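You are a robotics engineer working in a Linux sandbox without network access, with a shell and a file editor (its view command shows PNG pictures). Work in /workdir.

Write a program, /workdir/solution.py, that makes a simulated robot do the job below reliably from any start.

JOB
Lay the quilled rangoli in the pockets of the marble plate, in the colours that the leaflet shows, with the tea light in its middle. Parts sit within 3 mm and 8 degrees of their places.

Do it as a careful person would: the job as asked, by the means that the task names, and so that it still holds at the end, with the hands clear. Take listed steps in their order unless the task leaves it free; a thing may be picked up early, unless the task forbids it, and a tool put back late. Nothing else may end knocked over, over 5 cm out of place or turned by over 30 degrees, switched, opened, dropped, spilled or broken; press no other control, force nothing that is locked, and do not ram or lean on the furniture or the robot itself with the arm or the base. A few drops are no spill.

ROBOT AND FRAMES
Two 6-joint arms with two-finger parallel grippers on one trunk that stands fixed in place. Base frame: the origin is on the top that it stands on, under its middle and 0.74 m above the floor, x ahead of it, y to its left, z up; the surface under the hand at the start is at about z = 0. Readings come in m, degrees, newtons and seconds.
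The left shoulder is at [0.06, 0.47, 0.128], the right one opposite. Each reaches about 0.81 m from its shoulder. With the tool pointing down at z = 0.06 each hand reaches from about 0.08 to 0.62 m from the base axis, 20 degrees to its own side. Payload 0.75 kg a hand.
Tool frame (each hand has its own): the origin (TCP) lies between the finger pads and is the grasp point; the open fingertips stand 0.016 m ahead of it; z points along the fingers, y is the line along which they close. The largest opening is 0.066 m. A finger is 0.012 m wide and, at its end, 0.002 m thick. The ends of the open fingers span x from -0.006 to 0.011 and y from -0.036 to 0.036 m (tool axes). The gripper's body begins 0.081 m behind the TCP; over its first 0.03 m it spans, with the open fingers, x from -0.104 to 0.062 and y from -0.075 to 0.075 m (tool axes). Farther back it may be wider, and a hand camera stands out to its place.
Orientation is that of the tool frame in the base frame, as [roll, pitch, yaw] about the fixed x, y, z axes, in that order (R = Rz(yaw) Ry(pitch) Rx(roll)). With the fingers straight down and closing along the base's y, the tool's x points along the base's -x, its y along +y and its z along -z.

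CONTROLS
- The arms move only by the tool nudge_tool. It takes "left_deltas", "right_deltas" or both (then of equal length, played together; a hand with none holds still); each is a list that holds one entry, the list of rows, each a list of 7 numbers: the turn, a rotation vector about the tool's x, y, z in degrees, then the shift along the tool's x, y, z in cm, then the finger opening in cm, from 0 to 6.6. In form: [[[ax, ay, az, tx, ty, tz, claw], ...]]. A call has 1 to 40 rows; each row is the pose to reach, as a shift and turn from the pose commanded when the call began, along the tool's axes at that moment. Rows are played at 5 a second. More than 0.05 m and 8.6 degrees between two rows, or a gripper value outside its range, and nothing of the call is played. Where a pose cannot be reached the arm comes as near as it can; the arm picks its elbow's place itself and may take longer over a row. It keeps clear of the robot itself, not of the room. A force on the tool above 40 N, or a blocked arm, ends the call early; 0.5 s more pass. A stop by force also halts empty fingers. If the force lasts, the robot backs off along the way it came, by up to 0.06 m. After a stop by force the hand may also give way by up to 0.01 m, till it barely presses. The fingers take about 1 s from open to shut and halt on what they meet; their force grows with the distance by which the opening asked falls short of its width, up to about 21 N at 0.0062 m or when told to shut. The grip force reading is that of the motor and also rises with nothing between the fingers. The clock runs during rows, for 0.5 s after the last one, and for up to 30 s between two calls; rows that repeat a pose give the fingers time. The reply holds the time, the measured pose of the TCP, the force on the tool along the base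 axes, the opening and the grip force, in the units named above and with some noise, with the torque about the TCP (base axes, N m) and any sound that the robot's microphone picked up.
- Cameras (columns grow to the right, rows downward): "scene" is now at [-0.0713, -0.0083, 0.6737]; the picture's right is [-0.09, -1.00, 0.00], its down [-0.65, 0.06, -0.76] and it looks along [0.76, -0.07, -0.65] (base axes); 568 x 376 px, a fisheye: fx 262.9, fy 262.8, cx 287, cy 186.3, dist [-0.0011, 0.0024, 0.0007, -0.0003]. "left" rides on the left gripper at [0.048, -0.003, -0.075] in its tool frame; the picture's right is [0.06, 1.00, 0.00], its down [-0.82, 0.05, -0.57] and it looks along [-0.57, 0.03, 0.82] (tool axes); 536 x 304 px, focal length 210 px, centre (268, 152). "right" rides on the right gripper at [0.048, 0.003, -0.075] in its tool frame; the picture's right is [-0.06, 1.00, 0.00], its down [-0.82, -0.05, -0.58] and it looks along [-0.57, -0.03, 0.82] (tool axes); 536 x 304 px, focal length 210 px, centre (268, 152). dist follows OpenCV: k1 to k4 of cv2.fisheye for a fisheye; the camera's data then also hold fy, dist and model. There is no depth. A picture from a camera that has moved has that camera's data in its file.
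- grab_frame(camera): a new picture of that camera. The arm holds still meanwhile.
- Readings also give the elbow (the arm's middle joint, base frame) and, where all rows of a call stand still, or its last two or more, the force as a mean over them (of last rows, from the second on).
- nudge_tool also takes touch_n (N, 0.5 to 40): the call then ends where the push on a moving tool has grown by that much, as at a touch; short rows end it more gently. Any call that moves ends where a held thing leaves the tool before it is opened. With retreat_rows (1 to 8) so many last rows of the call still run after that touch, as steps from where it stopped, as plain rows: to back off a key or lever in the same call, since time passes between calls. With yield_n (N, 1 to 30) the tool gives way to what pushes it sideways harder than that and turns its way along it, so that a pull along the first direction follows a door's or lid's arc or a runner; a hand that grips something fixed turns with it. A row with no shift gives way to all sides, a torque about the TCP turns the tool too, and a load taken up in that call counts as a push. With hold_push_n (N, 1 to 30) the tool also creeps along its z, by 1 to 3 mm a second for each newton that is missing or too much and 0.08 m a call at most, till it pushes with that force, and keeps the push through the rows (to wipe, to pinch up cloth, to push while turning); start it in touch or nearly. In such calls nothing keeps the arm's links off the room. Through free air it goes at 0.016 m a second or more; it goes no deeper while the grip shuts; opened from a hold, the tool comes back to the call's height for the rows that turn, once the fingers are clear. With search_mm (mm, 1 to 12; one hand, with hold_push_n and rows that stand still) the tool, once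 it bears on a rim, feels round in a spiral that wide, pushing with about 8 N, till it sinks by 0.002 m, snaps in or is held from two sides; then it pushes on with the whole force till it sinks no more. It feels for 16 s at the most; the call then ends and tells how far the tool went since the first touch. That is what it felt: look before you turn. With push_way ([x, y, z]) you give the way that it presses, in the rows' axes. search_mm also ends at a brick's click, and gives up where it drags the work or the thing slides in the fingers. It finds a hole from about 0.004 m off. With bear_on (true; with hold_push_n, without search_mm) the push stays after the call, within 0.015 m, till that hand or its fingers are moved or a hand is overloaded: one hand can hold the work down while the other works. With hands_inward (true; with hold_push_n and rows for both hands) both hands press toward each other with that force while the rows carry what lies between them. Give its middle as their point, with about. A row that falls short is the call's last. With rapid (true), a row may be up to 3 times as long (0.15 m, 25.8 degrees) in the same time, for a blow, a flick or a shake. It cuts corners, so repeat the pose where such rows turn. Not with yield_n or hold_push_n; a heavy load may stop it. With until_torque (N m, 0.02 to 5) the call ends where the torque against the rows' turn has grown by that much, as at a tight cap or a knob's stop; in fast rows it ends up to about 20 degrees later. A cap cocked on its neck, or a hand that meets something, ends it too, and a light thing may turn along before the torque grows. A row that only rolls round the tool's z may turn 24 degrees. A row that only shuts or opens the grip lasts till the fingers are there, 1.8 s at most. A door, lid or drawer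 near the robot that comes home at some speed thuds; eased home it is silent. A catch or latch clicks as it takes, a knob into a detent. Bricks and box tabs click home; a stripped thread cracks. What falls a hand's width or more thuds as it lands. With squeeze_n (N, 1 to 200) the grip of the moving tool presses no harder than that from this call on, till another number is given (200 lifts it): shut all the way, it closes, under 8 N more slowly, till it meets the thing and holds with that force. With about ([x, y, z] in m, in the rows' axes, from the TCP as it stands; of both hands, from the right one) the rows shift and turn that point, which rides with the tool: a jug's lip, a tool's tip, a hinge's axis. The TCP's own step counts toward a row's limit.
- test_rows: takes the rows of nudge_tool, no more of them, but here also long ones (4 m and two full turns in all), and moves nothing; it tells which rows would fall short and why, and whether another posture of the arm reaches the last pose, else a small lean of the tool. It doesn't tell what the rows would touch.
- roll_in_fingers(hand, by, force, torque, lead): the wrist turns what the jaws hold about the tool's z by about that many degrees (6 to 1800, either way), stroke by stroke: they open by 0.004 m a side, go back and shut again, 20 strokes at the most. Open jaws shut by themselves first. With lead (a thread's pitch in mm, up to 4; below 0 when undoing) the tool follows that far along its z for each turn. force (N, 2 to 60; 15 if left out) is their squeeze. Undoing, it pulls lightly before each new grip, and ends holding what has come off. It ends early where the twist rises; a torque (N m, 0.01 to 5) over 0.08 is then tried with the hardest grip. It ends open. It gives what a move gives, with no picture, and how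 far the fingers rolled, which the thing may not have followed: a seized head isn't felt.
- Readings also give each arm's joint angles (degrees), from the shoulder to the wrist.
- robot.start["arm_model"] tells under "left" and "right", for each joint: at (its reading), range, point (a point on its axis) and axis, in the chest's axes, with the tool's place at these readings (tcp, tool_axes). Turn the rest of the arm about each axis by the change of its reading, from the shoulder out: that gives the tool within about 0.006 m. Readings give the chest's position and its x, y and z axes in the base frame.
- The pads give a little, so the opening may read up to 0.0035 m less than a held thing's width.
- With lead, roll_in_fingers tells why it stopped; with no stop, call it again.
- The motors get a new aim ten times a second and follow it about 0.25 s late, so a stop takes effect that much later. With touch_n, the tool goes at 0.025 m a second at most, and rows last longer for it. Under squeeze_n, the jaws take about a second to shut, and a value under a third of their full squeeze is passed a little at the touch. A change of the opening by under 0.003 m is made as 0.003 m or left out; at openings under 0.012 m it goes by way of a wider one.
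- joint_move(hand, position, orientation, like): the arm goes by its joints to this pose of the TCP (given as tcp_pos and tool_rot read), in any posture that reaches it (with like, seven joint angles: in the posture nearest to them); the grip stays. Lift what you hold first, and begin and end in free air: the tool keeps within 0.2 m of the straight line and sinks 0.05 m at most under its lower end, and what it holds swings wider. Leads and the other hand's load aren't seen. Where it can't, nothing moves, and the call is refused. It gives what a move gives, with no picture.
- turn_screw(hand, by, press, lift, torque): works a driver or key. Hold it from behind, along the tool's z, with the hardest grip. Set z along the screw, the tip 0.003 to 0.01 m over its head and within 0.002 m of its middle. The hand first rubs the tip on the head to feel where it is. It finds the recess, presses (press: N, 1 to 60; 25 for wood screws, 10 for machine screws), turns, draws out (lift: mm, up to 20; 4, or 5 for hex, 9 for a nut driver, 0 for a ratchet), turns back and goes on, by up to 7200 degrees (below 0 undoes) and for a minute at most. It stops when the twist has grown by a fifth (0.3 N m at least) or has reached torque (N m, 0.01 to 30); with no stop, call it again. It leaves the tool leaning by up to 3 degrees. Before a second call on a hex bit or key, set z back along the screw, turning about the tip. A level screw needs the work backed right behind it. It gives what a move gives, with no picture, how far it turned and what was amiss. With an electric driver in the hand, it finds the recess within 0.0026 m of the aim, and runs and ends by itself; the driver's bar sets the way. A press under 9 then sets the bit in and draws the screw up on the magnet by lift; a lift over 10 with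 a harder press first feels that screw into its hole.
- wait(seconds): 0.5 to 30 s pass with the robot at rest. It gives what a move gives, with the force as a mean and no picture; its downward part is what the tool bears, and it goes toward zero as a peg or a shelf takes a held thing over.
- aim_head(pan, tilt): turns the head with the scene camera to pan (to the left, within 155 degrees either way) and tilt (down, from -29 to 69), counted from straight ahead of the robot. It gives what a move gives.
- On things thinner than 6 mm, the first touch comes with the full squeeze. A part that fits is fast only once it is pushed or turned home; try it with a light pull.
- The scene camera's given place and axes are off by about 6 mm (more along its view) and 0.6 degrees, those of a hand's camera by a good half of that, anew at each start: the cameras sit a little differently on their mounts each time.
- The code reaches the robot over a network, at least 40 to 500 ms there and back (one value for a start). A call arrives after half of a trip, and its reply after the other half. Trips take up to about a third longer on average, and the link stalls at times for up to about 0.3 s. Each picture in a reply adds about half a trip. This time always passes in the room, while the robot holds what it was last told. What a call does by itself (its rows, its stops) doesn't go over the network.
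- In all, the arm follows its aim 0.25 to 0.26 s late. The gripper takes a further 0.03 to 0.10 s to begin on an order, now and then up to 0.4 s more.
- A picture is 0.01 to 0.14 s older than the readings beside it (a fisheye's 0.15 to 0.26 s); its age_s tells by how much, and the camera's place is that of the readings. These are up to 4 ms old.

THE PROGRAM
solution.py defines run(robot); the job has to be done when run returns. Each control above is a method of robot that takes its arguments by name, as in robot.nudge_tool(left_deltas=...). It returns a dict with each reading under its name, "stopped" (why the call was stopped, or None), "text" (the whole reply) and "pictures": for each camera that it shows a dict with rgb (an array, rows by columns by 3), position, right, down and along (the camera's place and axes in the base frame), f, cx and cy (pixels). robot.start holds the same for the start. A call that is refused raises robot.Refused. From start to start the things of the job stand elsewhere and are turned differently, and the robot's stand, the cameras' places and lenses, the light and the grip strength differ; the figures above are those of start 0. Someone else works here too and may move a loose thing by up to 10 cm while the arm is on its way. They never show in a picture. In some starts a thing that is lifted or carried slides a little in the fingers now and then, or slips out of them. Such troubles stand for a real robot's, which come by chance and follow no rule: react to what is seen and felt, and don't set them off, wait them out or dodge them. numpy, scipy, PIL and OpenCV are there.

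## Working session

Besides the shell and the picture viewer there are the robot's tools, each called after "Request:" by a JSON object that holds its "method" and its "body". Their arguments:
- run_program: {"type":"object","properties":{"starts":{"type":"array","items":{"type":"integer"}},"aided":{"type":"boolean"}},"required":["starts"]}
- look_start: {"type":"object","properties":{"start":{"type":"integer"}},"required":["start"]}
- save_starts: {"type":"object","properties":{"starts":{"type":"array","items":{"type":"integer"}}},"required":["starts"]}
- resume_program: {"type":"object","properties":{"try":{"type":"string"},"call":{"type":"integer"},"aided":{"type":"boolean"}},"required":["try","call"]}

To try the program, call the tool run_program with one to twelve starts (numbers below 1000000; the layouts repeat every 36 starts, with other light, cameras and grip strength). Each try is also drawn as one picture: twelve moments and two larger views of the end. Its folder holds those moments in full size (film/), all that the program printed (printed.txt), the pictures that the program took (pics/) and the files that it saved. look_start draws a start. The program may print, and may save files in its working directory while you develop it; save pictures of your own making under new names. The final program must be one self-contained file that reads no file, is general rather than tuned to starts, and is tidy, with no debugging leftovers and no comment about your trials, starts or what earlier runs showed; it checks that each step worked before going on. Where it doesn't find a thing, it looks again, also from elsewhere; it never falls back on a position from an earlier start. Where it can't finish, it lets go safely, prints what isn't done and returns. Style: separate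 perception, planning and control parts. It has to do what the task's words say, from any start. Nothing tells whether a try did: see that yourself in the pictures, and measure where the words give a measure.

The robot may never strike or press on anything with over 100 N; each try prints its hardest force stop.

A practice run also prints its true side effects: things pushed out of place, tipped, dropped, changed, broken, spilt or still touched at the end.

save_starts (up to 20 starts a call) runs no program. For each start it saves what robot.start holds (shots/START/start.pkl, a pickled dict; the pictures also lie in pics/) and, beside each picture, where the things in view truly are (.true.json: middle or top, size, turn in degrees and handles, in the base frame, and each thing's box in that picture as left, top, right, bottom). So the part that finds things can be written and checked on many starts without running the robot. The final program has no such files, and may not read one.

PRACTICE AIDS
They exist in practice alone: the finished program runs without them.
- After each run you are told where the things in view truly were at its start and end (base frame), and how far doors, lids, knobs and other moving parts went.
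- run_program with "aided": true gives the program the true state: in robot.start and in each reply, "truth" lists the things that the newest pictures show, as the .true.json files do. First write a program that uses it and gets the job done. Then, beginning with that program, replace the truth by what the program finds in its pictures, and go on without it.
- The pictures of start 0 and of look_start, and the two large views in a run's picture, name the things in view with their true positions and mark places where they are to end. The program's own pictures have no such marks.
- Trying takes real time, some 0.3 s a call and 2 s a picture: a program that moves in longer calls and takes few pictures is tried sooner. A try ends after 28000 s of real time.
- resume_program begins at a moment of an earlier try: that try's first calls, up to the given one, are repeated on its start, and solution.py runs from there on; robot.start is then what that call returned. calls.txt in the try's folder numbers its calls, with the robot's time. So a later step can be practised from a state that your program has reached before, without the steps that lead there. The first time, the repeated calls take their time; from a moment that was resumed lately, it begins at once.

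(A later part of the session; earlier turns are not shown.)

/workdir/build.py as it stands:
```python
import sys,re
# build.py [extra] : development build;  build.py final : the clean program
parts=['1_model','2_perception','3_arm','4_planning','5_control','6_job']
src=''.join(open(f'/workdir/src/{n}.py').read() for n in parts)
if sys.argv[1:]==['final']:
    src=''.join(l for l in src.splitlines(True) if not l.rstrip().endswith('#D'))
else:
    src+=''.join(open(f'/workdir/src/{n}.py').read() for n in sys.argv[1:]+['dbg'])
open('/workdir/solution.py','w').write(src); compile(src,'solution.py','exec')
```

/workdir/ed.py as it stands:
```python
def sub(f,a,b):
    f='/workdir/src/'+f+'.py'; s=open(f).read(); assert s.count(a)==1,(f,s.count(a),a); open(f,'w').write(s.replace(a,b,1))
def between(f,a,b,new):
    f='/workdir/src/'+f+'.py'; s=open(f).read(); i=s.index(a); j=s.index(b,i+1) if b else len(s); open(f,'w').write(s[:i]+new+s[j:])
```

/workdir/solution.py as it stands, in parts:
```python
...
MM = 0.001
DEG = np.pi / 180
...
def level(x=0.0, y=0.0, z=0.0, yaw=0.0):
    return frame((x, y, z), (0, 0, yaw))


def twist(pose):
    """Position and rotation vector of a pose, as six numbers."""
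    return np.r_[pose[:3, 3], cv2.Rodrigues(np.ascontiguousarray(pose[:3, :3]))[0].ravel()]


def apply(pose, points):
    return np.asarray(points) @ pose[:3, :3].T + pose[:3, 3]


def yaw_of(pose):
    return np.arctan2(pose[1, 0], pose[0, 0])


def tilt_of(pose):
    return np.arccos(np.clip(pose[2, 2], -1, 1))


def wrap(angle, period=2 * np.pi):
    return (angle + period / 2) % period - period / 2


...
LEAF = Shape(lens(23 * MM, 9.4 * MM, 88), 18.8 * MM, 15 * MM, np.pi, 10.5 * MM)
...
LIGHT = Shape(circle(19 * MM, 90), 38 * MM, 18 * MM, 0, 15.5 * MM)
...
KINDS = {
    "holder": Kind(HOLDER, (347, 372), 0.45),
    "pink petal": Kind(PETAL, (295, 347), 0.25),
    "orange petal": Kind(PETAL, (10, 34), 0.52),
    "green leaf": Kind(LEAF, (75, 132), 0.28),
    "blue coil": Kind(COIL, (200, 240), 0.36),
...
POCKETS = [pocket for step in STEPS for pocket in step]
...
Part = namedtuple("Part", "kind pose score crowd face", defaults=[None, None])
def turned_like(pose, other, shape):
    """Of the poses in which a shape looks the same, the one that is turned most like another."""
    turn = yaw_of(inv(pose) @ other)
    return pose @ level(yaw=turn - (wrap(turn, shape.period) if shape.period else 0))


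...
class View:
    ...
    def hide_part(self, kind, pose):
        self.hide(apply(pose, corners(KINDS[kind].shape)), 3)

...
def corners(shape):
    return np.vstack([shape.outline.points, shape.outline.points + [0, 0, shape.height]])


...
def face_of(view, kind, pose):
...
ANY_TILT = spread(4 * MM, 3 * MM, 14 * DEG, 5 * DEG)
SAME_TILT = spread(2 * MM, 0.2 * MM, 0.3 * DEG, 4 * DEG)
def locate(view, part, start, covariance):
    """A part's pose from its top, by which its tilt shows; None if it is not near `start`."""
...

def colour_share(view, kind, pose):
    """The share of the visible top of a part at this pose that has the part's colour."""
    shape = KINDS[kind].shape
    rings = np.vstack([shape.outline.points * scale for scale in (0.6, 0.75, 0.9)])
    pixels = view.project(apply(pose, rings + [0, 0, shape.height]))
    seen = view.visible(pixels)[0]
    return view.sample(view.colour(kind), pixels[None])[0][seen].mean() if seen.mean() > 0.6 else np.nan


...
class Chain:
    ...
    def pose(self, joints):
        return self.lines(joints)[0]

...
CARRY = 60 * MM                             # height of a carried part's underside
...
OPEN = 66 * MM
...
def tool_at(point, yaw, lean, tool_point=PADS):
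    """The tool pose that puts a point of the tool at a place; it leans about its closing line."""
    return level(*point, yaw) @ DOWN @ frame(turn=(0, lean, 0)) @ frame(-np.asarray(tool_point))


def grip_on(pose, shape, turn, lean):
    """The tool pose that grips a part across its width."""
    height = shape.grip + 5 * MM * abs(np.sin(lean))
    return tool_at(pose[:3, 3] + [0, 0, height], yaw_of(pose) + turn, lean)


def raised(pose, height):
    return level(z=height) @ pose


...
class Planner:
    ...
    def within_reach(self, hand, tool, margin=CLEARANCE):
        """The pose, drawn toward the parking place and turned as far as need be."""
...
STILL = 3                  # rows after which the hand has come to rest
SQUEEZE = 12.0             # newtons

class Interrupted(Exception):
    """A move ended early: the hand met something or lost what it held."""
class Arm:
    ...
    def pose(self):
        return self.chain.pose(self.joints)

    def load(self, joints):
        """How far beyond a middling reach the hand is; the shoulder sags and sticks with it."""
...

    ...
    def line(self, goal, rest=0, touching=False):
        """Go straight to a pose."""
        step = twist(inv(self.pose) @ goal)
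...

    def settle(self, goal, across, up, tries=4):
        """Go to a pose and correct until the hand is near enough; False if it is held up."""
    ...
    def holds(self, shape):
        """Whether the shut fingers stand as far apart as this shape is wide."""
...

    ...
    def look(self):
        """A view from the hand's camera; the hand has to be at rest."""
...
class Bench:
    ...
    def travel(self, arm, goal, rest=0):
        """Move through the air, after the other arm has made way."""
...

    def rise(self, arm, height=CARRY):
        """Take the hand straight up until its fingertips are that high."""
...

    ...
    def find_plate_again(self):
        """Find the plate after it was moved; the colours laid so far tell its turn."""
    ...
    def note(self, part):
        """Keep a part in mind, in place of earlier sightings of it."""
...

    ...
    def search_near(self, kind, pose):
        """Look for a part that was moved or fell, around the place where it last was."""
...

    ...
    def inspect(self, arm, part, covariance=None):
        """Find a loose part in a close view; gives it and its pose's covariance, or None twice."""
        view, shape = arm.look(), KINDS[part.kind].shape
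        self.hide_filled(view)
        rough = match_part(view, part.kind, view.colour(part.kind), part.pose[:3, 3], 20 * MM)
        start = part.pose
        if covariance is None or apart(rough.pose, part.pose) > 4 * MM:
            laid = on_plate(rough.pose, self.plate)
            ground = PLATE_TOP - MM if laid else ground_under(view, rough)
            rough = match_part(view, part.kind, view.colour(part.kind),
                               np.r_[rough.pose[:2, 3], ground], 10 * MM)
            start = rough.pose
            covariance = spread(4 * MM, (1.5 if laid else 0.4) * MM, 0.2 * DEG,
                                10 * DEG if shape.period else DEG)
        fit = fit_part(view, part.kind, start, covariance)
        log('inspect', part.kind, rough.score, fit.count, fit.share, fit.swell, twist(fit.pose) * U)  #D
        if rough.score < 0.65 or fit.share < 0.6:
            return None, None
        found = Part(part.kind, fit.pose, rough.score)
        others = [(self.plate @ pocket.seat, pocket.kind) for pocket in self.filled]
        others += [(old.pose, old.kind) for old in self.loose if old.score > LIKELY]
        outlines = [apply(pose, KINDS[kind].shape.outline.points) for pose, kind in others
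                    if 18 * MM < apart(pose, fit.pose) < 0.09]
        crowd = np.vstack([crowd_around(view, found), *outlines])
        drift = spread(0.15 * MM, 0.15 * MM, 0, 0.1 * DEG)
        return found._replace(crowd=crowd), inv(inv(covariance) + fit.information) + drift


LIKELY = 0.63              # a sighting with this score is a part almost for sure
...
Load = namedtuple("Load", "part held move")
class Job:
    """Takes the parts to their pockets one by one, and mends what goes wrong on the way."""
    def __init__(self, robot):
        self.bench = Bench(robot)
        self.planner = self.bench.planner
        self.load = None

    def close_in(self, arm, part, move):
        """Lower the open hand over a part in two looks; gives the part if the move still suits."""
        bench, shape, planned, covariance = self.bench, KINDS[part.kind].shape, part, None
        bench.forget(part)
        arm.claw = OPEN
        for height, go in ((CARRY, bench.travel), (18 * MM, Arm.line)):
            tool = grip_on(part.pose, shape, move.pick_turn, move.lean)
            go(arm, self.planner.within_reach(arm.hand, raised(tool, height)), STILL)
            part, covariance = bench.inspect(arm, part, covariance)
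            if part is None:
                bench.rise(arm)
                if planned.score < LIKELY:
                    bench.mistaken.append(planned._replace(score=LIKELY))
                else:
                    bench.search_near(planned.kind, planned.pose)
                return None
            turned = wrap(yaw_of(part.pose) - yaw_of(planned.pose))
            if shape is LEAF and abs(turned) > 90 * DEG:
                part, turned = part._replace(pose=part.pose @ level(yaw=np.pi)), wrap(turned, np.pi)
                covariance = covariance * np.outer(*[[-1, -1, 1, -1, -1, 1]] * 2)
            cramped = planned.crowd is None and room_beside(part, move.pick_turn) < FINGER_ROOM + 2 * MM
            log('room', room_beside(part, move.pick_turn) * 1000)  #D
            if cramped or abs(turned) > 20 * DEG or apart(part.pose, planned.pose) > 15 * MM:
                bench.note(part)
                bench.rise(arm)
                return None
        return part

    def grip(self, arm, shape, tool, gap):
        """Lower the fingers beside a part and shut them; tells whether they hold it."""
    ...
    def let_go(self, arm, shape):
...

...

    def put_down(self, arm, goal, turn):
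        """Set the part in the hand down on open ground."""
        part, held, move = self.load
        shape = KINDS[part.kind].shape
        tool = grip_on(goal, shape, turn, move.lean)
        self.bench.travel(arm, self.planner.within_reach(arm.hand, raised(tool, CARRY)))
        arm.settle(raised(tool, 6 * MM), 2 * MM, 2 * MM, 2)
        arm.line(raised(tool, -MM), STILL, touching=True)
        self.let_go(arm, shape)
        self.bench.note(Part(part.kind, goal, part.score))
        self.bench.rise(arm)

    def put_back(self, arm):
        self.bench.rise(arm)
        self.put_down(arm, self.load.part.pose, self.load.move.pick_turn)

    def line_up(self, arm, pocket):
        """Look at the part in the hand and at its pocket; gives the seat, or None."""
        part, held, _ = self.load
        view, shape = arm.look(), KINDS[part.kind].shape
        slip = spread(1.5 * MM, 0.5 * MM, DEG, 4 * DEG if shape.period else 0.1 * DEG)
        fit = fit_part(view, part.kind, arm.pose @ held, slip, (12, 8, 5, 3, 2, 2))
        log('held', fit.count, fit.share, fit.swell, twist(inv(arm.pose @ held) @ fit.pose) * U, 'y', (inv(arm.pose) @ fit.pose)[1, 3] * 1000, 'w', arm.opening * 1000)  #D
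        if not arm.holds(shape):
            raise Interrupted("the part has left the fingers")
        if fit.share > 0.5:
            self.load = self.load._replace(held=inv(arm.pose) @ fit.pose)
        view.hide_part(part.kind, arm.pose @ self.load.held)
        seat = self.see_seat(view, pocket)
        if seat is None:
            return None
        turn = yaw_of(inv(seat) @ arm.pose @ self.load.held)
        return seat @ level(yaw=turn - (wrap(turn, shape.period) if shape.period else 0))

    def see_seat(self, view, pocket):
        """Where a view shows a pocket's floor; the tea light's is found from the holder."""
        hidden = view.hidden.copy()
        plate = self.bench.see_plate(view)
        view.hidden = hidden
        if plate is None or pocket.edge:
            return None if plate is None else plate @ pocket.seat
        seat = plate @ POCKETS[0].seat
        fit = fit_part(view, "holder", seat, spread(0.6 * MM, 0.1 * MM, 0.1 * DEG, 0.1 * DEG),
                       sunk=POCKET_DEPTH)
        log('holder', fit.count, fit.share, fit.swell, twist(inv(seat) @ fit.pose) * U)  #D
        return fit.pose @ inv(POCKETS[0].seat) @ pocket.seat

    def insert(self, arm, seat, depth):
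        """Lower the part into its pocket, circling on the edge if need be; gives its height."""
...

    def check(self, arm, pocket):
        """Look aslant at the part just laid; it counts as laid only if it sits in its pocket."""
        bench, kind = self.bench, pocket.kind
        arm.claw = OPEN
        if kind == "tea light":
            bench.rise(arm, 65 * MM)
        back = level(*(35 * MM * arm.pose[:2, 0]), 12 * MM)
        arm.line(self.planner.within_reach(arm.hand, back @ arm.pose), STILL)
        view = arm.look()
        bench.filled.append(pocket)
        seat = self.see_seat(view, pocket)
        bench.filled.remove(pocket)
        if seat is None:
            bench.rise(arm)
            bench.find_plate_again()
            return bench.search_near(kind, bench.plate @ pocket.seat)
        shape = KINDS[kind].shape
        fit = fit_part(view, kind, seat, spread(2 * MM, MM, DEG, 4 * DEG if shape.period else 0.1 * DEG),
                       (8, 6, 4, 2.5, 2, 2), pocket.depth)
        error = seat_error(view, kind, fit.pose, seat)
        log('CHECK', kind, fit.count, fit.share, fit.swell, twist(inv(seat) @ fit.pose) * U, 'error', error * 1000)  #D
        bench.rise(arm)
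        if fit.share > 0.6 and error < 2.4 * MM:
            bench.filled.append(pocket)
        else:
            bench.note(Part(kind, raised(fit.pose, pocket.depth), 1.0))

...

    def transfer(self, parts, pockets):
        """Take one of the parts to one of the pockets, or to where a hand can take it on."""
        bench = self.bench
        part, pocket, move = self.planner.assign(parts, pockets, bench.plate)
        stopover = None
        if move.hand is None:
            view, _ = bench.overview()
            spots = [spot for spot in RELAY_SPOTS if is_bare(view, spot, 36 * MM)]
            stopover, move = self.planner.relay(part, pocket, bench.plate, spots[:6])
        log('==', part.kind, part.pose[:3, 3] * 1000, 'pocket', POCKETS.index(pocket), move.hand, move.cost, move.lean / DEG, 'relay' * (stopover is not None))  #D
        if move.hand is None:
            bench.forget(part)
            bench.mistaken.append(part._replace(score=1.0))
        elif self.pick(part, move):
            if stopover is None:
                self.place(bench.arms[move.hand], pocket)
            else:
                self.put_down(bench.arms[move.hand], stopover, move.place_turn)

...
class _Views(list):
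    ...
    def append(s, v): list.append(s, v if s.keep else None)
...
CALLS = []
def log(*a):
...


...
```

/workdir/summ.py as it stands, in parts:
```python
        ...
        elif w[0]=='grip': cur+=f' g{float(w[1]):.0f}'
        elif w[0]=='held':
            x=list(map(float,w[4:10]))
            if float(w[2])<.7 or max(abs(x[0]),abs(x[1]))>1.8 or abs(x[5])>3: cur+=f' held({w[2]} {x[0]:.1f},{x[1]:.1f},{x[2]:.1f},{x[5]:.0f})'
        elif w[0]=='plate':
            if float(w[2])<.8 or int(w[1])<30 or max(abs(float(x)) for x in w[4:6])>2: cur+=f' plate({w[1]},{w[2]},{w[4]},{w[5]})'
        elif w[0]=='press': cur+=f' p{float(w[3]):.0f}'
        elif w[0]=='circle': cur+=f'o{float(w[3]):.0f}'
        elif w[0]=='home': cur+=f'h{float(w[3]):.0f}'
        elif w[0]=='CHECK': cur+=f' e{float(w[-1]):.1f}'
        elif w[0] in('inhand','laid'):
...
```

View /workdir/v/a.png

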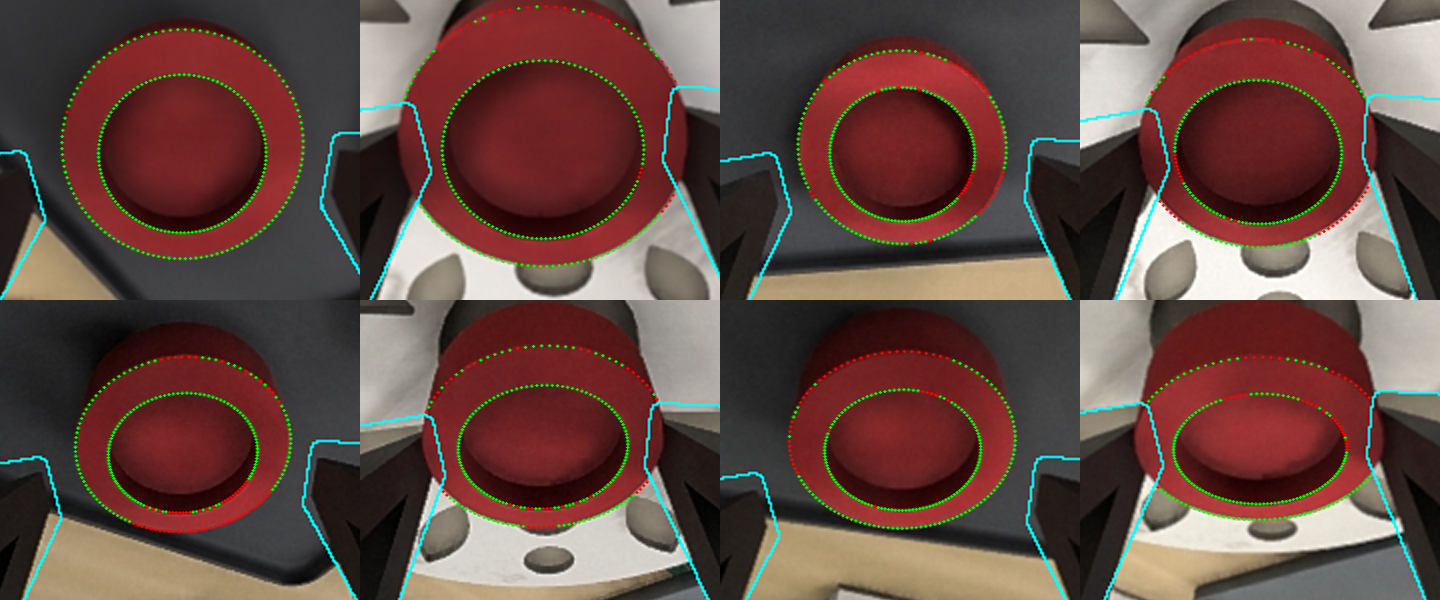

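```bash
cd /workdir; cat > e4.py <<'EOF'
from ed import *
sub('4_planning',"return tool_at(pose[:3, 3] + [0, 0, height], yaw_of(pose) + turn, lean)","return tool_at(apply(pose, [0, 0, height]), yaw_of(pose) + turn, lean)")
sub('5_control',"SQUEEZE = 12.0 ","SQUEEZE = 17.0 ")
# inspect
sub('6_job','''            start = rough.pose
''','''            start = turned_like(rough.pose, part.pose, shape)
''')
sub('6_job','''        found = Part(part.kind, fit.pose, rough.score)
''','''        found = Part(part.kind, fit.pose, rough.score, face=face_of(view, part.kind, fit.pose))
''')
sub('6_job','''            if shape is LEAF and abs(turned) > 90 * DEG:
                part, turned = part._replace(pose=part.pose @ level(yaw=np.pi)), wrap(turned, np.pi)
                covariance = covariance * np.outer(*[[-1, -1, 1, -1, -1, 1]] * 2)
''','')
sub('6_job','''                if planned.score < LIKELY:
''','''                if planned.score < LIKELY and height == CARRY:
''')
between('6_job','    def put_down(self','    def see_seat(','''    def put_down(self, arm, goal, turn):
        """Set the part in the hand down on open ground."""
        part, held, move = self.load
        shape = KINDS[part.kind].shape
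        tool = grip_on(goal, shape, turn, move.lean)
        tool = raised(tool, goal[2, 3] - apply(tool @ held, corners(shape))[:, 2].min())
        self.bench.travel(arm, self.planner.within_reach(arm.hand, raised(tool, CARRY)))
        arm.settle(raised(tool, 6 * MM), 2 * MM, 2 * MM, 2)
        arm.line(raised(tool, -MM), STILL, touching=True)
        self.let_go(arm, shape)
        self.bench.note(Part(part.kind, goal, part.score))
        self.bench.rise(arm)

    def put_back(self, arm):
        self.bench.rise(arm)
        self.put_down(arm, self.load.part.pose, self.load.move.pick_turn)

    def see_load(self, arm, view):
        """Find how the part sits in the fingers; tells whether it is still level."""
        part, held, _ = self.load
        shape, expected = KINDS[part.kind].shape, arm.pose @ held
        if not arm.holds(shape):
            raise Interrupted("the part has left the fingers")
        found = locate(view, part, expected, ANY_TILT)
        if found is None:
            return shape is LIGHT
        slide = top_shift(shape, expected, found)
        upright = tilt_of(slide) < 9 * DEG
        if upright:
            sunk = slide[2, 3] if abs(slide[2, 3]) > 2.5 * MM else 0
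            found = expected @ level(*slide[:2, 3], sunk, yaw_of(slide))
            closer = part.face and locate(view, part, found, SAME_TILT)
            found = found if closer is None else closer
        log('held', twist(inv(expected) @ found) * U, 'y', (inv(arm.pose) @ found)[1, 3] * 1000, 'w', arm.opening * 1000)  #D
        self.load = self.load._replace(held=inv(arm.pose) @ found)
        view.hide_part(part.kind, found)
        return upright

''')
between('6_job','    def check(self','    def transfer(','''    def look_at_laid(self, arm, pocket):
        """Draw back from the part just laid and look at it aslant; gives the view and the seat."""
        bench = self.bench
        arm.claw = OPEN
        if pocket.kind == "tea light":
            bench.rise(arm, 65 * MM)
        back = level(*(35 * MM * arm.pose[:2, 0]), 12 * MM)
        arm.line(self.planner.within_reach(arm.hand, back @ arm.pose), STILL)
        view = arm.look()
        bench.filled.append(pocket)
        seat = self.see_seat(view, pocket)
        bench.filled.remove(pocket)
        return view, seat

    def release(self, arm, pocket):
        """Let go; the part counts as laid only if it is then seen to sit level in its pocket."""
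        bench, (part, held, move) = self.bench, self.load
        shape, released = KINDS[part.kind].shape, arm.pose @ held
        self.let_go(arm, shape)
        view, seat = self.look_at_laid(arm, pocket)
        if seat is None:
            bench.rise(arm)
            bench.find_plate_again()
            return bench.search_near(part.kind, bench.plate @ pocket.seat)
        found = locate(view, part, turned_like(seat, released, shape), ANY_TILT)
        if found is None:
            log('CHECK unseen')  #D
            bench.note(Part(part.kind, released, 1.0))
            return bench.rise(arm)
        miss = top_shift(shape, turned_like(seat, found, shape), found)
        log('CHECK', part.kind, twist(miss) * U, 'tilt', tilt_of(miss) / DEG)  #D
        if tilt_of(miss) < 3.2 * DEG and norm(miss[:2, 3]) < 2.5 * MM and miss[2, 3] < 2.2 * MM:
            bench.filled.append(pocket)
        else:
            dip = (inv(seat) @ found)[:2, 2]
            self.aims[pocket] = self.aims[pocket] @ level(*(0.4 * MM * dip / norm(dip)))
            self.take_out(arm, Load(part, None, move), found)
        bench.rise(arm)

    def take_out(self, arm, load, pose):
        """Lift out a part that has caught on its pocket's edge, and put it back where it lay."""
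        shape = KINDS[load.part.kind].shape
        tool = grip_on(pose, shape, load.move.pick_turn, load.move.lean)
        arm.line(self.planner.within_reach(arm.hand, raised(tool, 28 * MM)))
        if self.grip(arm, shape, tool, 6 * MM):
            self.load = load._replace(held=inv(arm.pose) @ pose)
            self.put_back(arm)
        else:
            self.let_go(arm, shape)
            self.bench.note(Part(load.part.kind, pose, 1.0))

    def place(self, arm, pocket):
        """Lay the part in the hand in its pocket, or else put it back."""
        bench, move, shape = self.bench, self.load.move, KINDS[pocket.kind].shape
        tool = grip_on(bench.plate @ pocket.seat, shape, move.place_turn, move.lean)
        hover = raised(tool, pocket.depth + 17 * MM)
        bench.travel(arm, self.planner.within_reach(arm.hand, raised(hover, 30 * MM)))
        for good_enough in (1.5 * MM, 2.5 * MM):
            arm.line(hover, STILL)
            view = arm.look()
            if not self.see_load(arm, view):
                break
            seat = self.see_seat(view, pocket)
            if seat is None:
                self.put_back(arm)
                return bench.find_plate_again()
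            seat = turned_like(seat @ self.aims[pocket], arm.pose @ self.load.held, shape)
            if self.insert(arm, seat, pocket.depth) < good_enough:
                return self.release(arm, pocket)
        log('PUTBACK')  #D
        self.put_back(arm)

''')
sub('6_job','''        self.load = None

    def close_in''','''        self.load = None
        self.aims = dict.fromkeys(POCKETS, level())        # corrections, learnt from misses

    def close_in''')
sub('6_job','''        if found is None:
            return shape is LIGHT
''','''        if found is None and shape is LIGHT:      # white on white: it seldom shows well
            found = expected
        if found is None:
            return False
''')
sub('2_perception','''def colour_share(''','''def top_shift(shape, expected, found):
    """The pose of a part's top relative to where it was expected."""
    top = level(z=shape.height)
    return inv(expected @ top) @ found @ top


def colour_share(''')
EOF
python3 e4.py; cat > src/exp3.py <<'EOF'


_sl, _lal = Job.see_load, Job.look_at_laid


def _truth(p, tag):
    c = [c for c in CALLS if c[0] == 'grab_frame'][-1]
    T = [t for t in c[2].get('truth', []) if 'plate' not in t['name'] and norm(np.array(t['centre'][:2]) - p[:2, 3]) < 0.015]
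    for t in T:
        log(tag, t['tilt'], t['foot_top_z'], 'est', p[2, 3] * 1000, (np.array(t['centre'][:2]) - p[:2, 3]) * 1000)


def sl(self, arm, view):
    r = _sl(self, arm, view)
    _truth(arm.pose @ self.load.held, 'inhand')
    return r


def lal(self, arm, pocket):
    r = _lal(self, arm, pocket)
    _truth(self.bench.plate @ pocket.seat, 'laid')
    return r


Job.see_load, Job.look_at_laid = sl, lal
EOF
python3 - <<'EOF'
s=open('/workdir/summ.py').read()
a=s.index("        elif w[0]=='held':"); b=s.index("        elif w[0]=='plate':")
s=s[:a]+'''        elif w[0]=='held':
            x=list(map(float,w[1:7]))
            if max(abs(x[0]),abs(x[1]))>1.5 or abs(x[2])>1 or abs(x[5])>3.5 and 'hol' not in cur or max(abs(x[3]),abs(x[4]))>3: cur+=f' held({x[0]:.1f},{x[1]:.1f},{x[2]:.1f},{x[3]:.0f},{x[4]:.0f},{x[5]:.0f})'
        elif w[0]=='face':
            if float(w[1])<.55: cur+=f' face{w[1]}'
        elif w[0]=='top':
            if float(w[2])<.7: cur+=f' top{w[2]}'
'''+s[b:]
s=s.replace("elif w[0]=='CHECK': cur+=f' e{float(w[-1]):.1f}'","elif w[0]=='CHECK': cur+=' UNSEEN' if w[1]=='unseen' else f' t{float(w[-1]):.1f}'+('!!' if float(w[-1])>3.2 else '')")
open('/workdir/summ.py','w').write(s)
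EOF
python3 build.py exp3; grep -n "seat_error\|line_up\|PAR" solution.py
```

```text
(no output)
```

```bash
cd /workdir; python3 - <<'EOF'
from ed import *
sub('6_job','''        if found is None and shape is LIGHT:      # white on white: it seldom shows well
            found = expected
        if found is None:
            return False
''','''        found = expected if found is None else found
''')
EOF
python3 build.py exp3
```

```text
(no output)
```

Request:
{"method": "run_program", "body": {"starts": [1,11,3,16], "aided": true}}

```text
start 1: the program ran to its end; ended at 1641 s after 940 calls; force stops 0; side effects: none; picture: runs/015_start1/film.png
truly, at the start (base frame, m): marble rangoli plate middle [0.295, 0.04, 0.007], turned -88.0 degrees; large quilled petal middle [0.377, 0.31, 0.012], turned -88.0 degrees; large quilled leaf middle [0.223, 0.505, 0.008], turned 92.0 degrees; large quilled coil middle [0.35, 0.255, 0.012], turned -149.0 degrees; large quilled petal middle [0.272, 0.258, 0.012], turned -94.0 degrees; large quilled leaf middle [0.445, 0.33, 0.012], turned -94.0 degrees; large quilled coil middle [0.253, 0.33, 0.012], turned -28.0 degrees; large quilled petal middle [0.345, 0.495, 0.008], turned 166.0 degrees; large quilled leaf middle [0.447, 0.406, 0.012], turned 81.0 degrees; large quilled coil middle [0.309, 0.342, 0.012], turned -5.0 degrees; large quilled petal middle [0.331, -0.169, 0.012], turned 101.0 degrees; large quilled leaf middle [0.274, -0.245, 0.012], turned -80.0 degrees; large quilled coil middle [0.331, -0.321, 0.012], turned -90.0 degrees; large quilled petal middle [0.274, -0.169, 0.012], turned 95.0 degrees; large quilled leaf middle [0.331, -0.245, 0.012], turned -88.0 degrees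; large quilled coil middle [0.274, -0.321, 0.012], turned -96.0 degrees
truly, at the end (base frame, m): marble rangoli plate middle [0.295, 0.04, 0.007], turned -88.0 degrees; large quilled petal middle [0.353, 0.043, 0.017], turned 2.0 degrees; large quilled leaf middle [0.223, 0.505, 0.008], turned 92.0 degrees; large quilled coil middle [0.396, 0.044, 0.017], turned -141.0 degrees; large quilled petal middle [0.322, 0.092, 0.017], turned 62.0 degrees; large quilled leaf middle [0.291, 0.13, 0.017], turned -87.0 degrees; large quilled coil middle [0.342, 0.129, 0.017], turned -92.0 degrees; large quilled petal middle [0.264, 0.089, 0.017], turned 122.0 degrees; large quilled leaf middle [0.216, 0.081, 0.017], turned 153.0 degrees; large quilled coil middle [0.242, 0.126, 0.017], turned -33.0 degrees; large quilled petal middle [0.327, -0.009, 0.017], turned -58.0 degrees; large quilled leaf middle [0.298, -0.051, 0.017], turned -87.0 degrees; large quilled coil middle [0.193, 0.036, 0.017], turned -92.0 degrees; large quilled petal middle [0.268, -0.012, 0.017], turned -118.0 degrees; large quilled leaf middle [0.219, -0.009, 0.017], turned -147.0 degrees; large quilled coil middle [0.248, -0.05, 0.017], turned -65.0 degrees
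Not laid: green leaf
cpu 118 calls 940 views 271 MB 349

start 11: the program ran to its end; ended at 917 s after 546 calls; force stops 0; side effects: none; picture: runs/015_start11/film.png
truly, at the start (base frame, m): marble rangoli plate middle [0.237, -0.005, 0.007], turned -96.0 degrees; large quilled petal middle [0.289, 0.381, 0.012], turned -67.0 degrees; large quilled leaf middle [0.219, 0.475, 0.008], turned 150.0 degrees; large quilled coil middle [0.303, 0.207, 0.012], turned 67.0 degrees; large quilled petal middle [0.224, 0.209, 0.012], turned -93.0 degrees; large quilled leaf middle [0.396, 0.285, 0.012], turned -93.0 degrees; large quilled coil middle [0.306, 0.447, 0.008], turned 80.0 degrees; large quilled petal middle [0.284, 0.286, 0.012], turned -115.0 degrees; large quilled leaf middle [0.396, 0.361, 0.012], turned 83.0 degrees; large quilled coil middle [0.338, 0.263, 0.012], turned 15.0 degrees; large quilled petal middle [0.281, -0.219, 0.012], turned 101.0 degrees; large quilled leaf middle [0.224, -0.295, 0.012], turned -80.0 degrees; large quilled coil middle [0.281, -0.371, 0.012], turned -90.0 degrees; large quilled petal middle [0.224, -0.219, 0.012], turned 95.0 degrees; large quilled leaf middle [0.281, -0.295, 0.012], turned -88.0 degrees; large quilled coil middle [0.224, -0.371, 0.012], turned -96.0 degrees
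truly, at the end (base frame, m): marble rangoli plate middle [0.237, -0.005, 0.007], turned -96.0 degrees; large quilled petal middle [0.203, -0.052, 0.017], turned -126.0 degrees; large quilled leaf middle [0.164, 0.047, 0.017], turned 145.0 degrees; large quilled coil middle [0.195, 0.088, 0.017], turned 60.0 degrees; large quilled petal middle [0.272, 0.042, 0.017], turned 54.0 degrees; large quilled leaf middle [0.246, 0.085, 0.017], turned -95.0 degrees; large quilled coil middle [0.296, 0.078, 0.017], turned -21.0 degrees; large quilled petal middle [0.213, 0.049, 0.017], turned 115.0 degrees; large quilled leaf middle [0.319, 0.032, 0.017], turned -157.0 degrees; large quilled coil middle [0.337, -0.014, 0.017], turned 14.0 degrees; large quilled petal middle [0.179, 0.001, 0.017], turned 174.0 degrees; large quilled leaf middle [0.155, -0.042, 0.017], turned -157.0 degrees; large quilled coil middle [0.279, -0.097, 0.017], turned -33.0 degrees; large quilled petal middle [0.296, -0.01, 0.017], turned -6.0 degrees; large quilled leaf middle [0.228, -0.095, 0.017], turned -96.0 degrees; large quilled coil middle [0.178, -0.087, 0.017], turned -48.0 degrees
The rangoli is laid.
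cpu 72 calls 546 views 111 MB 187

start 3: the program ran to its end; ended at 1205 s after 669 calls; force stops 0; side effects: none; picture: runs/015_start3/film.png
truly, at the start (base frame, m): marble rangoli plate middle [0.357, 0.051, 0.007], turned -94.0 degrees; large quilled petal middle [0.359, 0.344, 0.012], turned 38.0 degrees; large quilled leaf middle [0.256, 0.366, 0.012], turned -100.0 degrees; large quilled coil middle [0.389, 0.259, 0.012], turned 84.0 degrees; large quilled petal middle [0.274, 0.259, 0.012], turned -93.0 degrees; large quilled leaf middle [0.446, 0.335, 0.012], turned -93.0 degrees; large quilled coil middle [0.286, 0.485, 0.008], turned -58.0 degrees; large quilled petal middle [0.389, 0.492, 0.008], turned -98.0 degrees; large quilled leaf middle [0.446, 0.411, 0.012], turned 83.0 degrees; large quilled coil middle [0.216, 0.437, 0.008], turned 5.0 degrees; large quilled petal middle [0.331, -0.169, 0.012], turned 101.0 degrees; large quilled leaf middle [0.274, -0.245, 0.012], turned -80.0 degrees; large quilled coil middle [0.331, -0.321, 0.012], turned -90.0 degrees; large quilled petal middle [0.274, -0.169, 0.012], turned 95.0 degrees; large quilled leaf middle [0.331, -0.245, 0.012], turned -88.0 degrees; large quilled coil middle [0.274, -0.321, 0.012], turned -96.0 degrees
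truly, at the end (base frame, m): marble rangoli plate middle [0.357, 0.051, 0.007], turned -94.0 degrees; large quilled petal middle [0.415, 0.047, 0.017], turned -4.0 degrees; large quilled leaf middle [0.438, 0.09, 0.017], turned -154.0 degrees; large quilled coil middle [0.313, 0.141, 0.017], turned 50.0 degrees; large quilled petal middle [0.39, 0.099, 0.017], turned 56.0 degrees; large quilled leaf middle [0.363, 0.14, 0.017], turned -94.0 degrees; large quilled coil middle [0.413, 0.135, 0.017], turned 113.0 degrees; large quilled petal middle [0.331, 0.104, 0.017], turned 117.0 degrees; large quilled leaf middle [0.283, 0.101, 0.017], turned -34.0 degrees; large quilled coil middle [0.457, 0.043, 0.017], turned -180.0 degrees; large quilled petal middle [0.382, -0.002, 0.017], turned -64.0 degrees; large quilled leaf middle [0.351, -0.039, 0.017], turned -92.0 degrees; large quilled coil middle [0.401, -0.039, 0.017], turned -29.0 degrees; large quilled petal middle [0.325, 0.002, 0.017], turned -124.0 degrees; large quilled leaf middle [0.276, 0.011, 0.017], turned -154.0 degrees; large quilled coil middle [0.3, -0.033, 0.017], turned -72.0 degrees
The rangoli is laid.
cpu 79 calls 669 views 123 MB 206

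start 16: the program ran to its end; ended at 1251 s after 657 calls; force stops 0; side effects: none; picture: runs/015_start16/film.png
truly, at the start (base frame, m): marble rangoli plate middle [0.336, 0.111, 0.007], turned -89.0 degrees; large quilled petal middle [0.222, 0.558, 0.008], turned 121.0 degrees; large quilled leaf middle [0.271, 0.427, 0.012], turned -101.0 degrees; large quilled coil middle [0.321, 0.311, 0.012], turned -34.0 degrees; large quilled petal middle [0.274, 0.309, 0.012], turned -93.0 degrees; large quilled leaf middle [0.446, 0.385, 0.012], turned -93.0 degrees; large quilled coil middle [0.327, 0.359, 0.012], turned -24.0 degrees; large quilled petal middle [0.33, 0.476, 0.012], turned 125.0 degrees; large quilled leaf middle [0.446, 0.461, 0.012], turned 83.0 degrees; large quilled coil middle [0.349, 0.404, 0.012], turned 149.0 degrees; large quilled petal middle [0.316, -0.127, 0.012], turned 113.0 degrees; large quilled leaf middle [0.276, -0.213, 0.012], turned -68.0 degrees; large quilled coil middle [0.347, -0.275, 0.012], turned -78.0 degrees; large quilled petal middle [0.26, -0.139, 0.012], turned 107.0 degrees; large quilled leaf middle [0.332, -0.201, 0.012], turned -76.0 degrees; large quilled coil middle [0.292, -0.287, 0.012], turned -84.0 degrees
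truly, at the end (base frame, m): marble rangoli plate middle [0.336, 0.112, 0.007], turned -89.0 degrees; large quilled petal middle [0.394, 0.112, 0.017], turned 2.0 degrees; large quilled leaf middle [0.335, 0.202, 0.017], turned -89.0 degrees; large quilled coil middle [0.436, 0.113, 0.017], turned -28.0 degrees; large quilled petal middle [0.364, 0.162, 0.017], turned 61.0 degrees; large quilled leaf middle [0.413, 0.157, 0.017], turned 31.0 degrees; large quilled coil middle [0.386, 0.2, 0.017], turned -88.0 degrees; large quilled petal middle [0.306, 0.162, 0.017], turned 121.0 degrees; large quilled leaf middle [0.257, 0.155, 0.017], turned -30.0 degrees; large quilled coil middle [0.284, 0.199, 0.017], turned 90.0 degrees; large quilled petal middle [0.278, 0.11, 0.017], turned -179.0 degrees; large quilled leaf middle [0.259, 0.066, 0.017], turned -150.0 degrees; large quilled coil middle [0.387, 0.025, 0.017], turned -13.0 degrees; large quilled petal middle [0.307, 0.06, 0.017], turned -120.0 degrees; large quilled leaf middle [0.415, 0.067, 0.017], turned -28.0 degrees; large quilled coil middle [0.286, 0.023, 0.017], turned -55.0 degrees
The rangoli is laid.
cpu 81 calls 657 views 123 MB 204
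```

```bash
cd /workdir; python3 summ.py 015
```

```text
## runs/015_start1
 ov0.82 calib 0.49 ov0.82 | v25 hol>0r c1 L-8 g55 p-0 t0.6 | v29 pin>2l c0 g26 p-0 t0.4 | v33 pin>1l c0 g26 p-2 t0.6 | v37 pin>3r c1 g26 p-0 t0.2 | v41 ora>4l c1 g26 p3o-0 t1.2 | v45 ora>6r c1 g26 p0 t5.4!! g26 | v49 ora>5r c1 g26 p-1 t0.3 | v53 ora>6r c1 g26 p-1 t0.0 | v57 gre>9l c0 g18 p2o-0 LAIDTILT6 t5.6!! g18 | v61 gre>8l c0 g18 p2o-1 LAIDTILT9 t8.2!! g18 | v65 gre>8l c0 g18 p-1 t0.6 | v69 gre>9l c0 g18 p-0 t0.8 | v73 gre>11r c0 g18 p0 t0.6 | v77 gre>10r c0 g18 p0 t0.3 | v81 gre>12r c7 L21 insp(0.65,1.00) room10 | v82 gre>12r c9 L21 insp(0.74,1.00) room10 room11 g18 held(0.7,0.3,3.0,0,0,0) p2o2o2o2o2o2 p1o2o1o1o2o1 plate(69,0.79,0.18,0.04) t0.9 ov0.87 | v88 gre>7N cinf look look look look look look look look look look look look look look look look look look look look look look look look look look look look look look look look look look look look look look look look look look look look | v132 blu>14l c0 g22 p0 t0.6 | v136 blu>13l c0 g22 p2o0 t0.9 | v140 blu>15r c0 g22 p-1 t0.5 | v144 yel>16l c0 g22 p1 t0.8 | v148 yel>18r c0 g22 p2o-1 t0.7 | v152 yel>17r c0 g22 p-1 t0.5 | v156 tea>19r c1 L-8 room6 | v157 tea>19r c1 L-8 insp(0.81,0.71) g37 top0.61 held(2.0,2.0,-3.4,-0,-0,-0) p5h1 t0.8 REVIEW min 0.5 nan 2 argmin 0 look look look look look look look look look look look look ov0.81 | v176 gre>7N cinf look look look look look look look look look look look look look look look look look look look look look look look look look look look look look look look look look look look look look look look look look look look look REVIEW min 0.5 nan 0 argmin 0 look ov0.81 | v224 gre>7N cinf look look look look look look look look look look look look look look look look look look look look look look look look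 look look look look look look look look look look look look look look look look look look look look REVIEW min 0.6 nan 0 argmin 0
## runs/015_start11
 ov0.89 calib 0.42 ov0.89 | v25 hol>0r c0 room11 g55 p-0 t0.3 | v29 pin>2l c0 g25 p-1 t0.5 | v33 pin>3l c1 g25 p0 t1.5 | v37 pin>1r c0 g25 p-1 t0.1 | v41 ora>4l c1 g25 p3o-1 t1.0 | v45 ora>6r c1 g25 p1o-1 t0.4 | v49 ora>5r c1 g25 p3o-1 t0.2 | v53 gre>8l c0 g18 held(-1.7,-0.0,0.1,-0,0,-0) p2o1 t1.5 | v57 gre>7l c1 g18 p2o-1 t0.9 | v61 gre>9l c3 L15 g18 p-1 plate(70,0.78,0.1,-0.11) t1.4 | v65 gre>11r c0 g18 held(0.5,-0.2,-2.9,-0,-0,-0) p1 t0.8 | v69 gre>10r c0 room6 | v70 gre>10r c0 g18 p3o1 t1.3 | v74 gre>12r c9 room6 room6 g18 | v76 gre>12r c1 g18 p-0 t0.3 | v80 blu>14l c0 g22 p0 t2.1 | v84 blu>13l c1 L-8 g22 p1 face0.52615786 t0.3 | v88 blu>15r c0 g22 p0 t0.1 | v92 yel>16l c0 g22 p-1 t1.8 | v96 yel>18r c0 g22 p-1 t0.5 | v100 yel>17r c1 L8 g22 p3o-1 t0.2 | v104 tea>19r c0 g37 top0.62 p7o3h-1 t2.0 REVIEW min 0.6 nan 0 argmin 0
## runs/015_start16
 ov0.85 calib 0.83 ov0.85 | v25 hol>0r c6 L-21 insp(0.72,1.00) g55 p-1 t0.3 | v29 pin>2l c0 g26 p0 t0.7 | v33 pin>1l c1 g25 p-1 t0.3 | v37 pin>3r c2 L-8 g25 p1o-2 t0.6 | v41 ora>4l c1 g26 p-1 t0.8 | v45 ora>5l c7 L-21 g25 p-0 t0.1 | v49 ora>6r c7 L21 g25 p2o-1 t1.0 | v53 gre>9l c0 g18 p0 t2.0 | v57 gre>8l c0 g18 p1 LAIDTILT5 t5.5!! g18 | v61 gre>8l c0 g18 p-0 t0.7 | v65 gre>7l c1 g18 p1o0 LAIDTILT7 t7.0!! g18 | v69 gre>7l c1 g18 p1o-0 LAIDTILT6 t5.6!! g18 | v73 gre>7l c1 g18 p0 t1.3 | v77 gre>11r c1 L-8 g18 p-0 t0.7 | v81 gre>10r c1 L-8 g18 p3o2o2o1 t0.6 ov0.89 | v86 gre>12r c1 RELAY g18 | v88 gre>12l c0 g18 p2o2o-0 t0.8 | v92 blu>14l c0 g22 p2o-1 t1.1 | v96 blu>13l c1 L-8 g22 p-1 t1.1 | v100 blu>15r c0 g22 p-1 t1.2 | v104 yel>18r c3 L-15 g22 p3o-1 t0.9 | v108 yel>17r c4 L-15 g22 p0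 t1.7 | v112 yel>16l c0 g22 p-1 t0.9 | v116 tea>19r c6 L-21 g37 top0.55 held(1.8,-1.1,0.0,-0,-0,0) p7o5h-0 t0.4 REVIEW min 0.6 nan 0 argmin 0
## runs/015_start3
 ov0.85 calib 0.80 ov0.85 | v25 hol>0r c2 L-15 g55 p2o0 t0.4 | v29 pin>2l c0 g26 p-1 t0.3 | v33 pin>1l c1 L-8 g26 p4o2o-1 t0.5 | v37 pin>3r c1 g26 p-1 t0.3 | v41 ora>4l c1 g26 p-1 t0.8 | v45 ora>6r c2 L8 g26 p2o0 t0.6 | v49 ora>5r c3 L8 g25 p-0 t1.1 | v53 gre>9l c0 room10 | v54 gre>8l c0 g18 p-0 t0.4 | v58 gre>9l c0 g18 p3o3o3o1o1o1 t1.3 | v62 gre>7l c3 room10 room10 g18 p-0 t0.4 | v66 gre>11r c0 g18 p3o3o1 t0.5 | v70 gre>10r c0 g18 p2o0 t1.3 ov0.89 | v75 gre>12r c3 RELAY g18 | v77 gre>12l c3 L-15 g18 p2o2o3o2o2o2 p1 t0.8 | v82 blu>14l c0 g22 p0 t1.0 | v86 blu>13l c3 L15 g22 p4o-1 t1.1 | v90 blu>15r c0 g22 p2o0 t0.7 | v94 yel>16l c0 room8 | v95 yel>16l c0 g22 p3o-1 t0.1 | v99 yel>18r c1 g22 p4o3o0 t0.7 | v103 yel>17r c1 L-8 g22 p1 t0.9 | v107 tea>19r c2 L-15 g37 top0.56 held(2.4,1.4,-3.0,-0,-0,-0) p7o7o5h3 top0.56 p6h4 PUTBACK | v111 tea>19r c2 L-15 g37 top0.48 p3h3 top0.48 p5h3 PUTBACK | v115 tea>19r c2 L-15 g37 top0.55 held(1.4,1.2,-4.2,-0,0,-0) p8o8o8o9o8o7 top0.56 p6h1 t0.8 REVIEW min 0.4 nan 3 argmin 0
```

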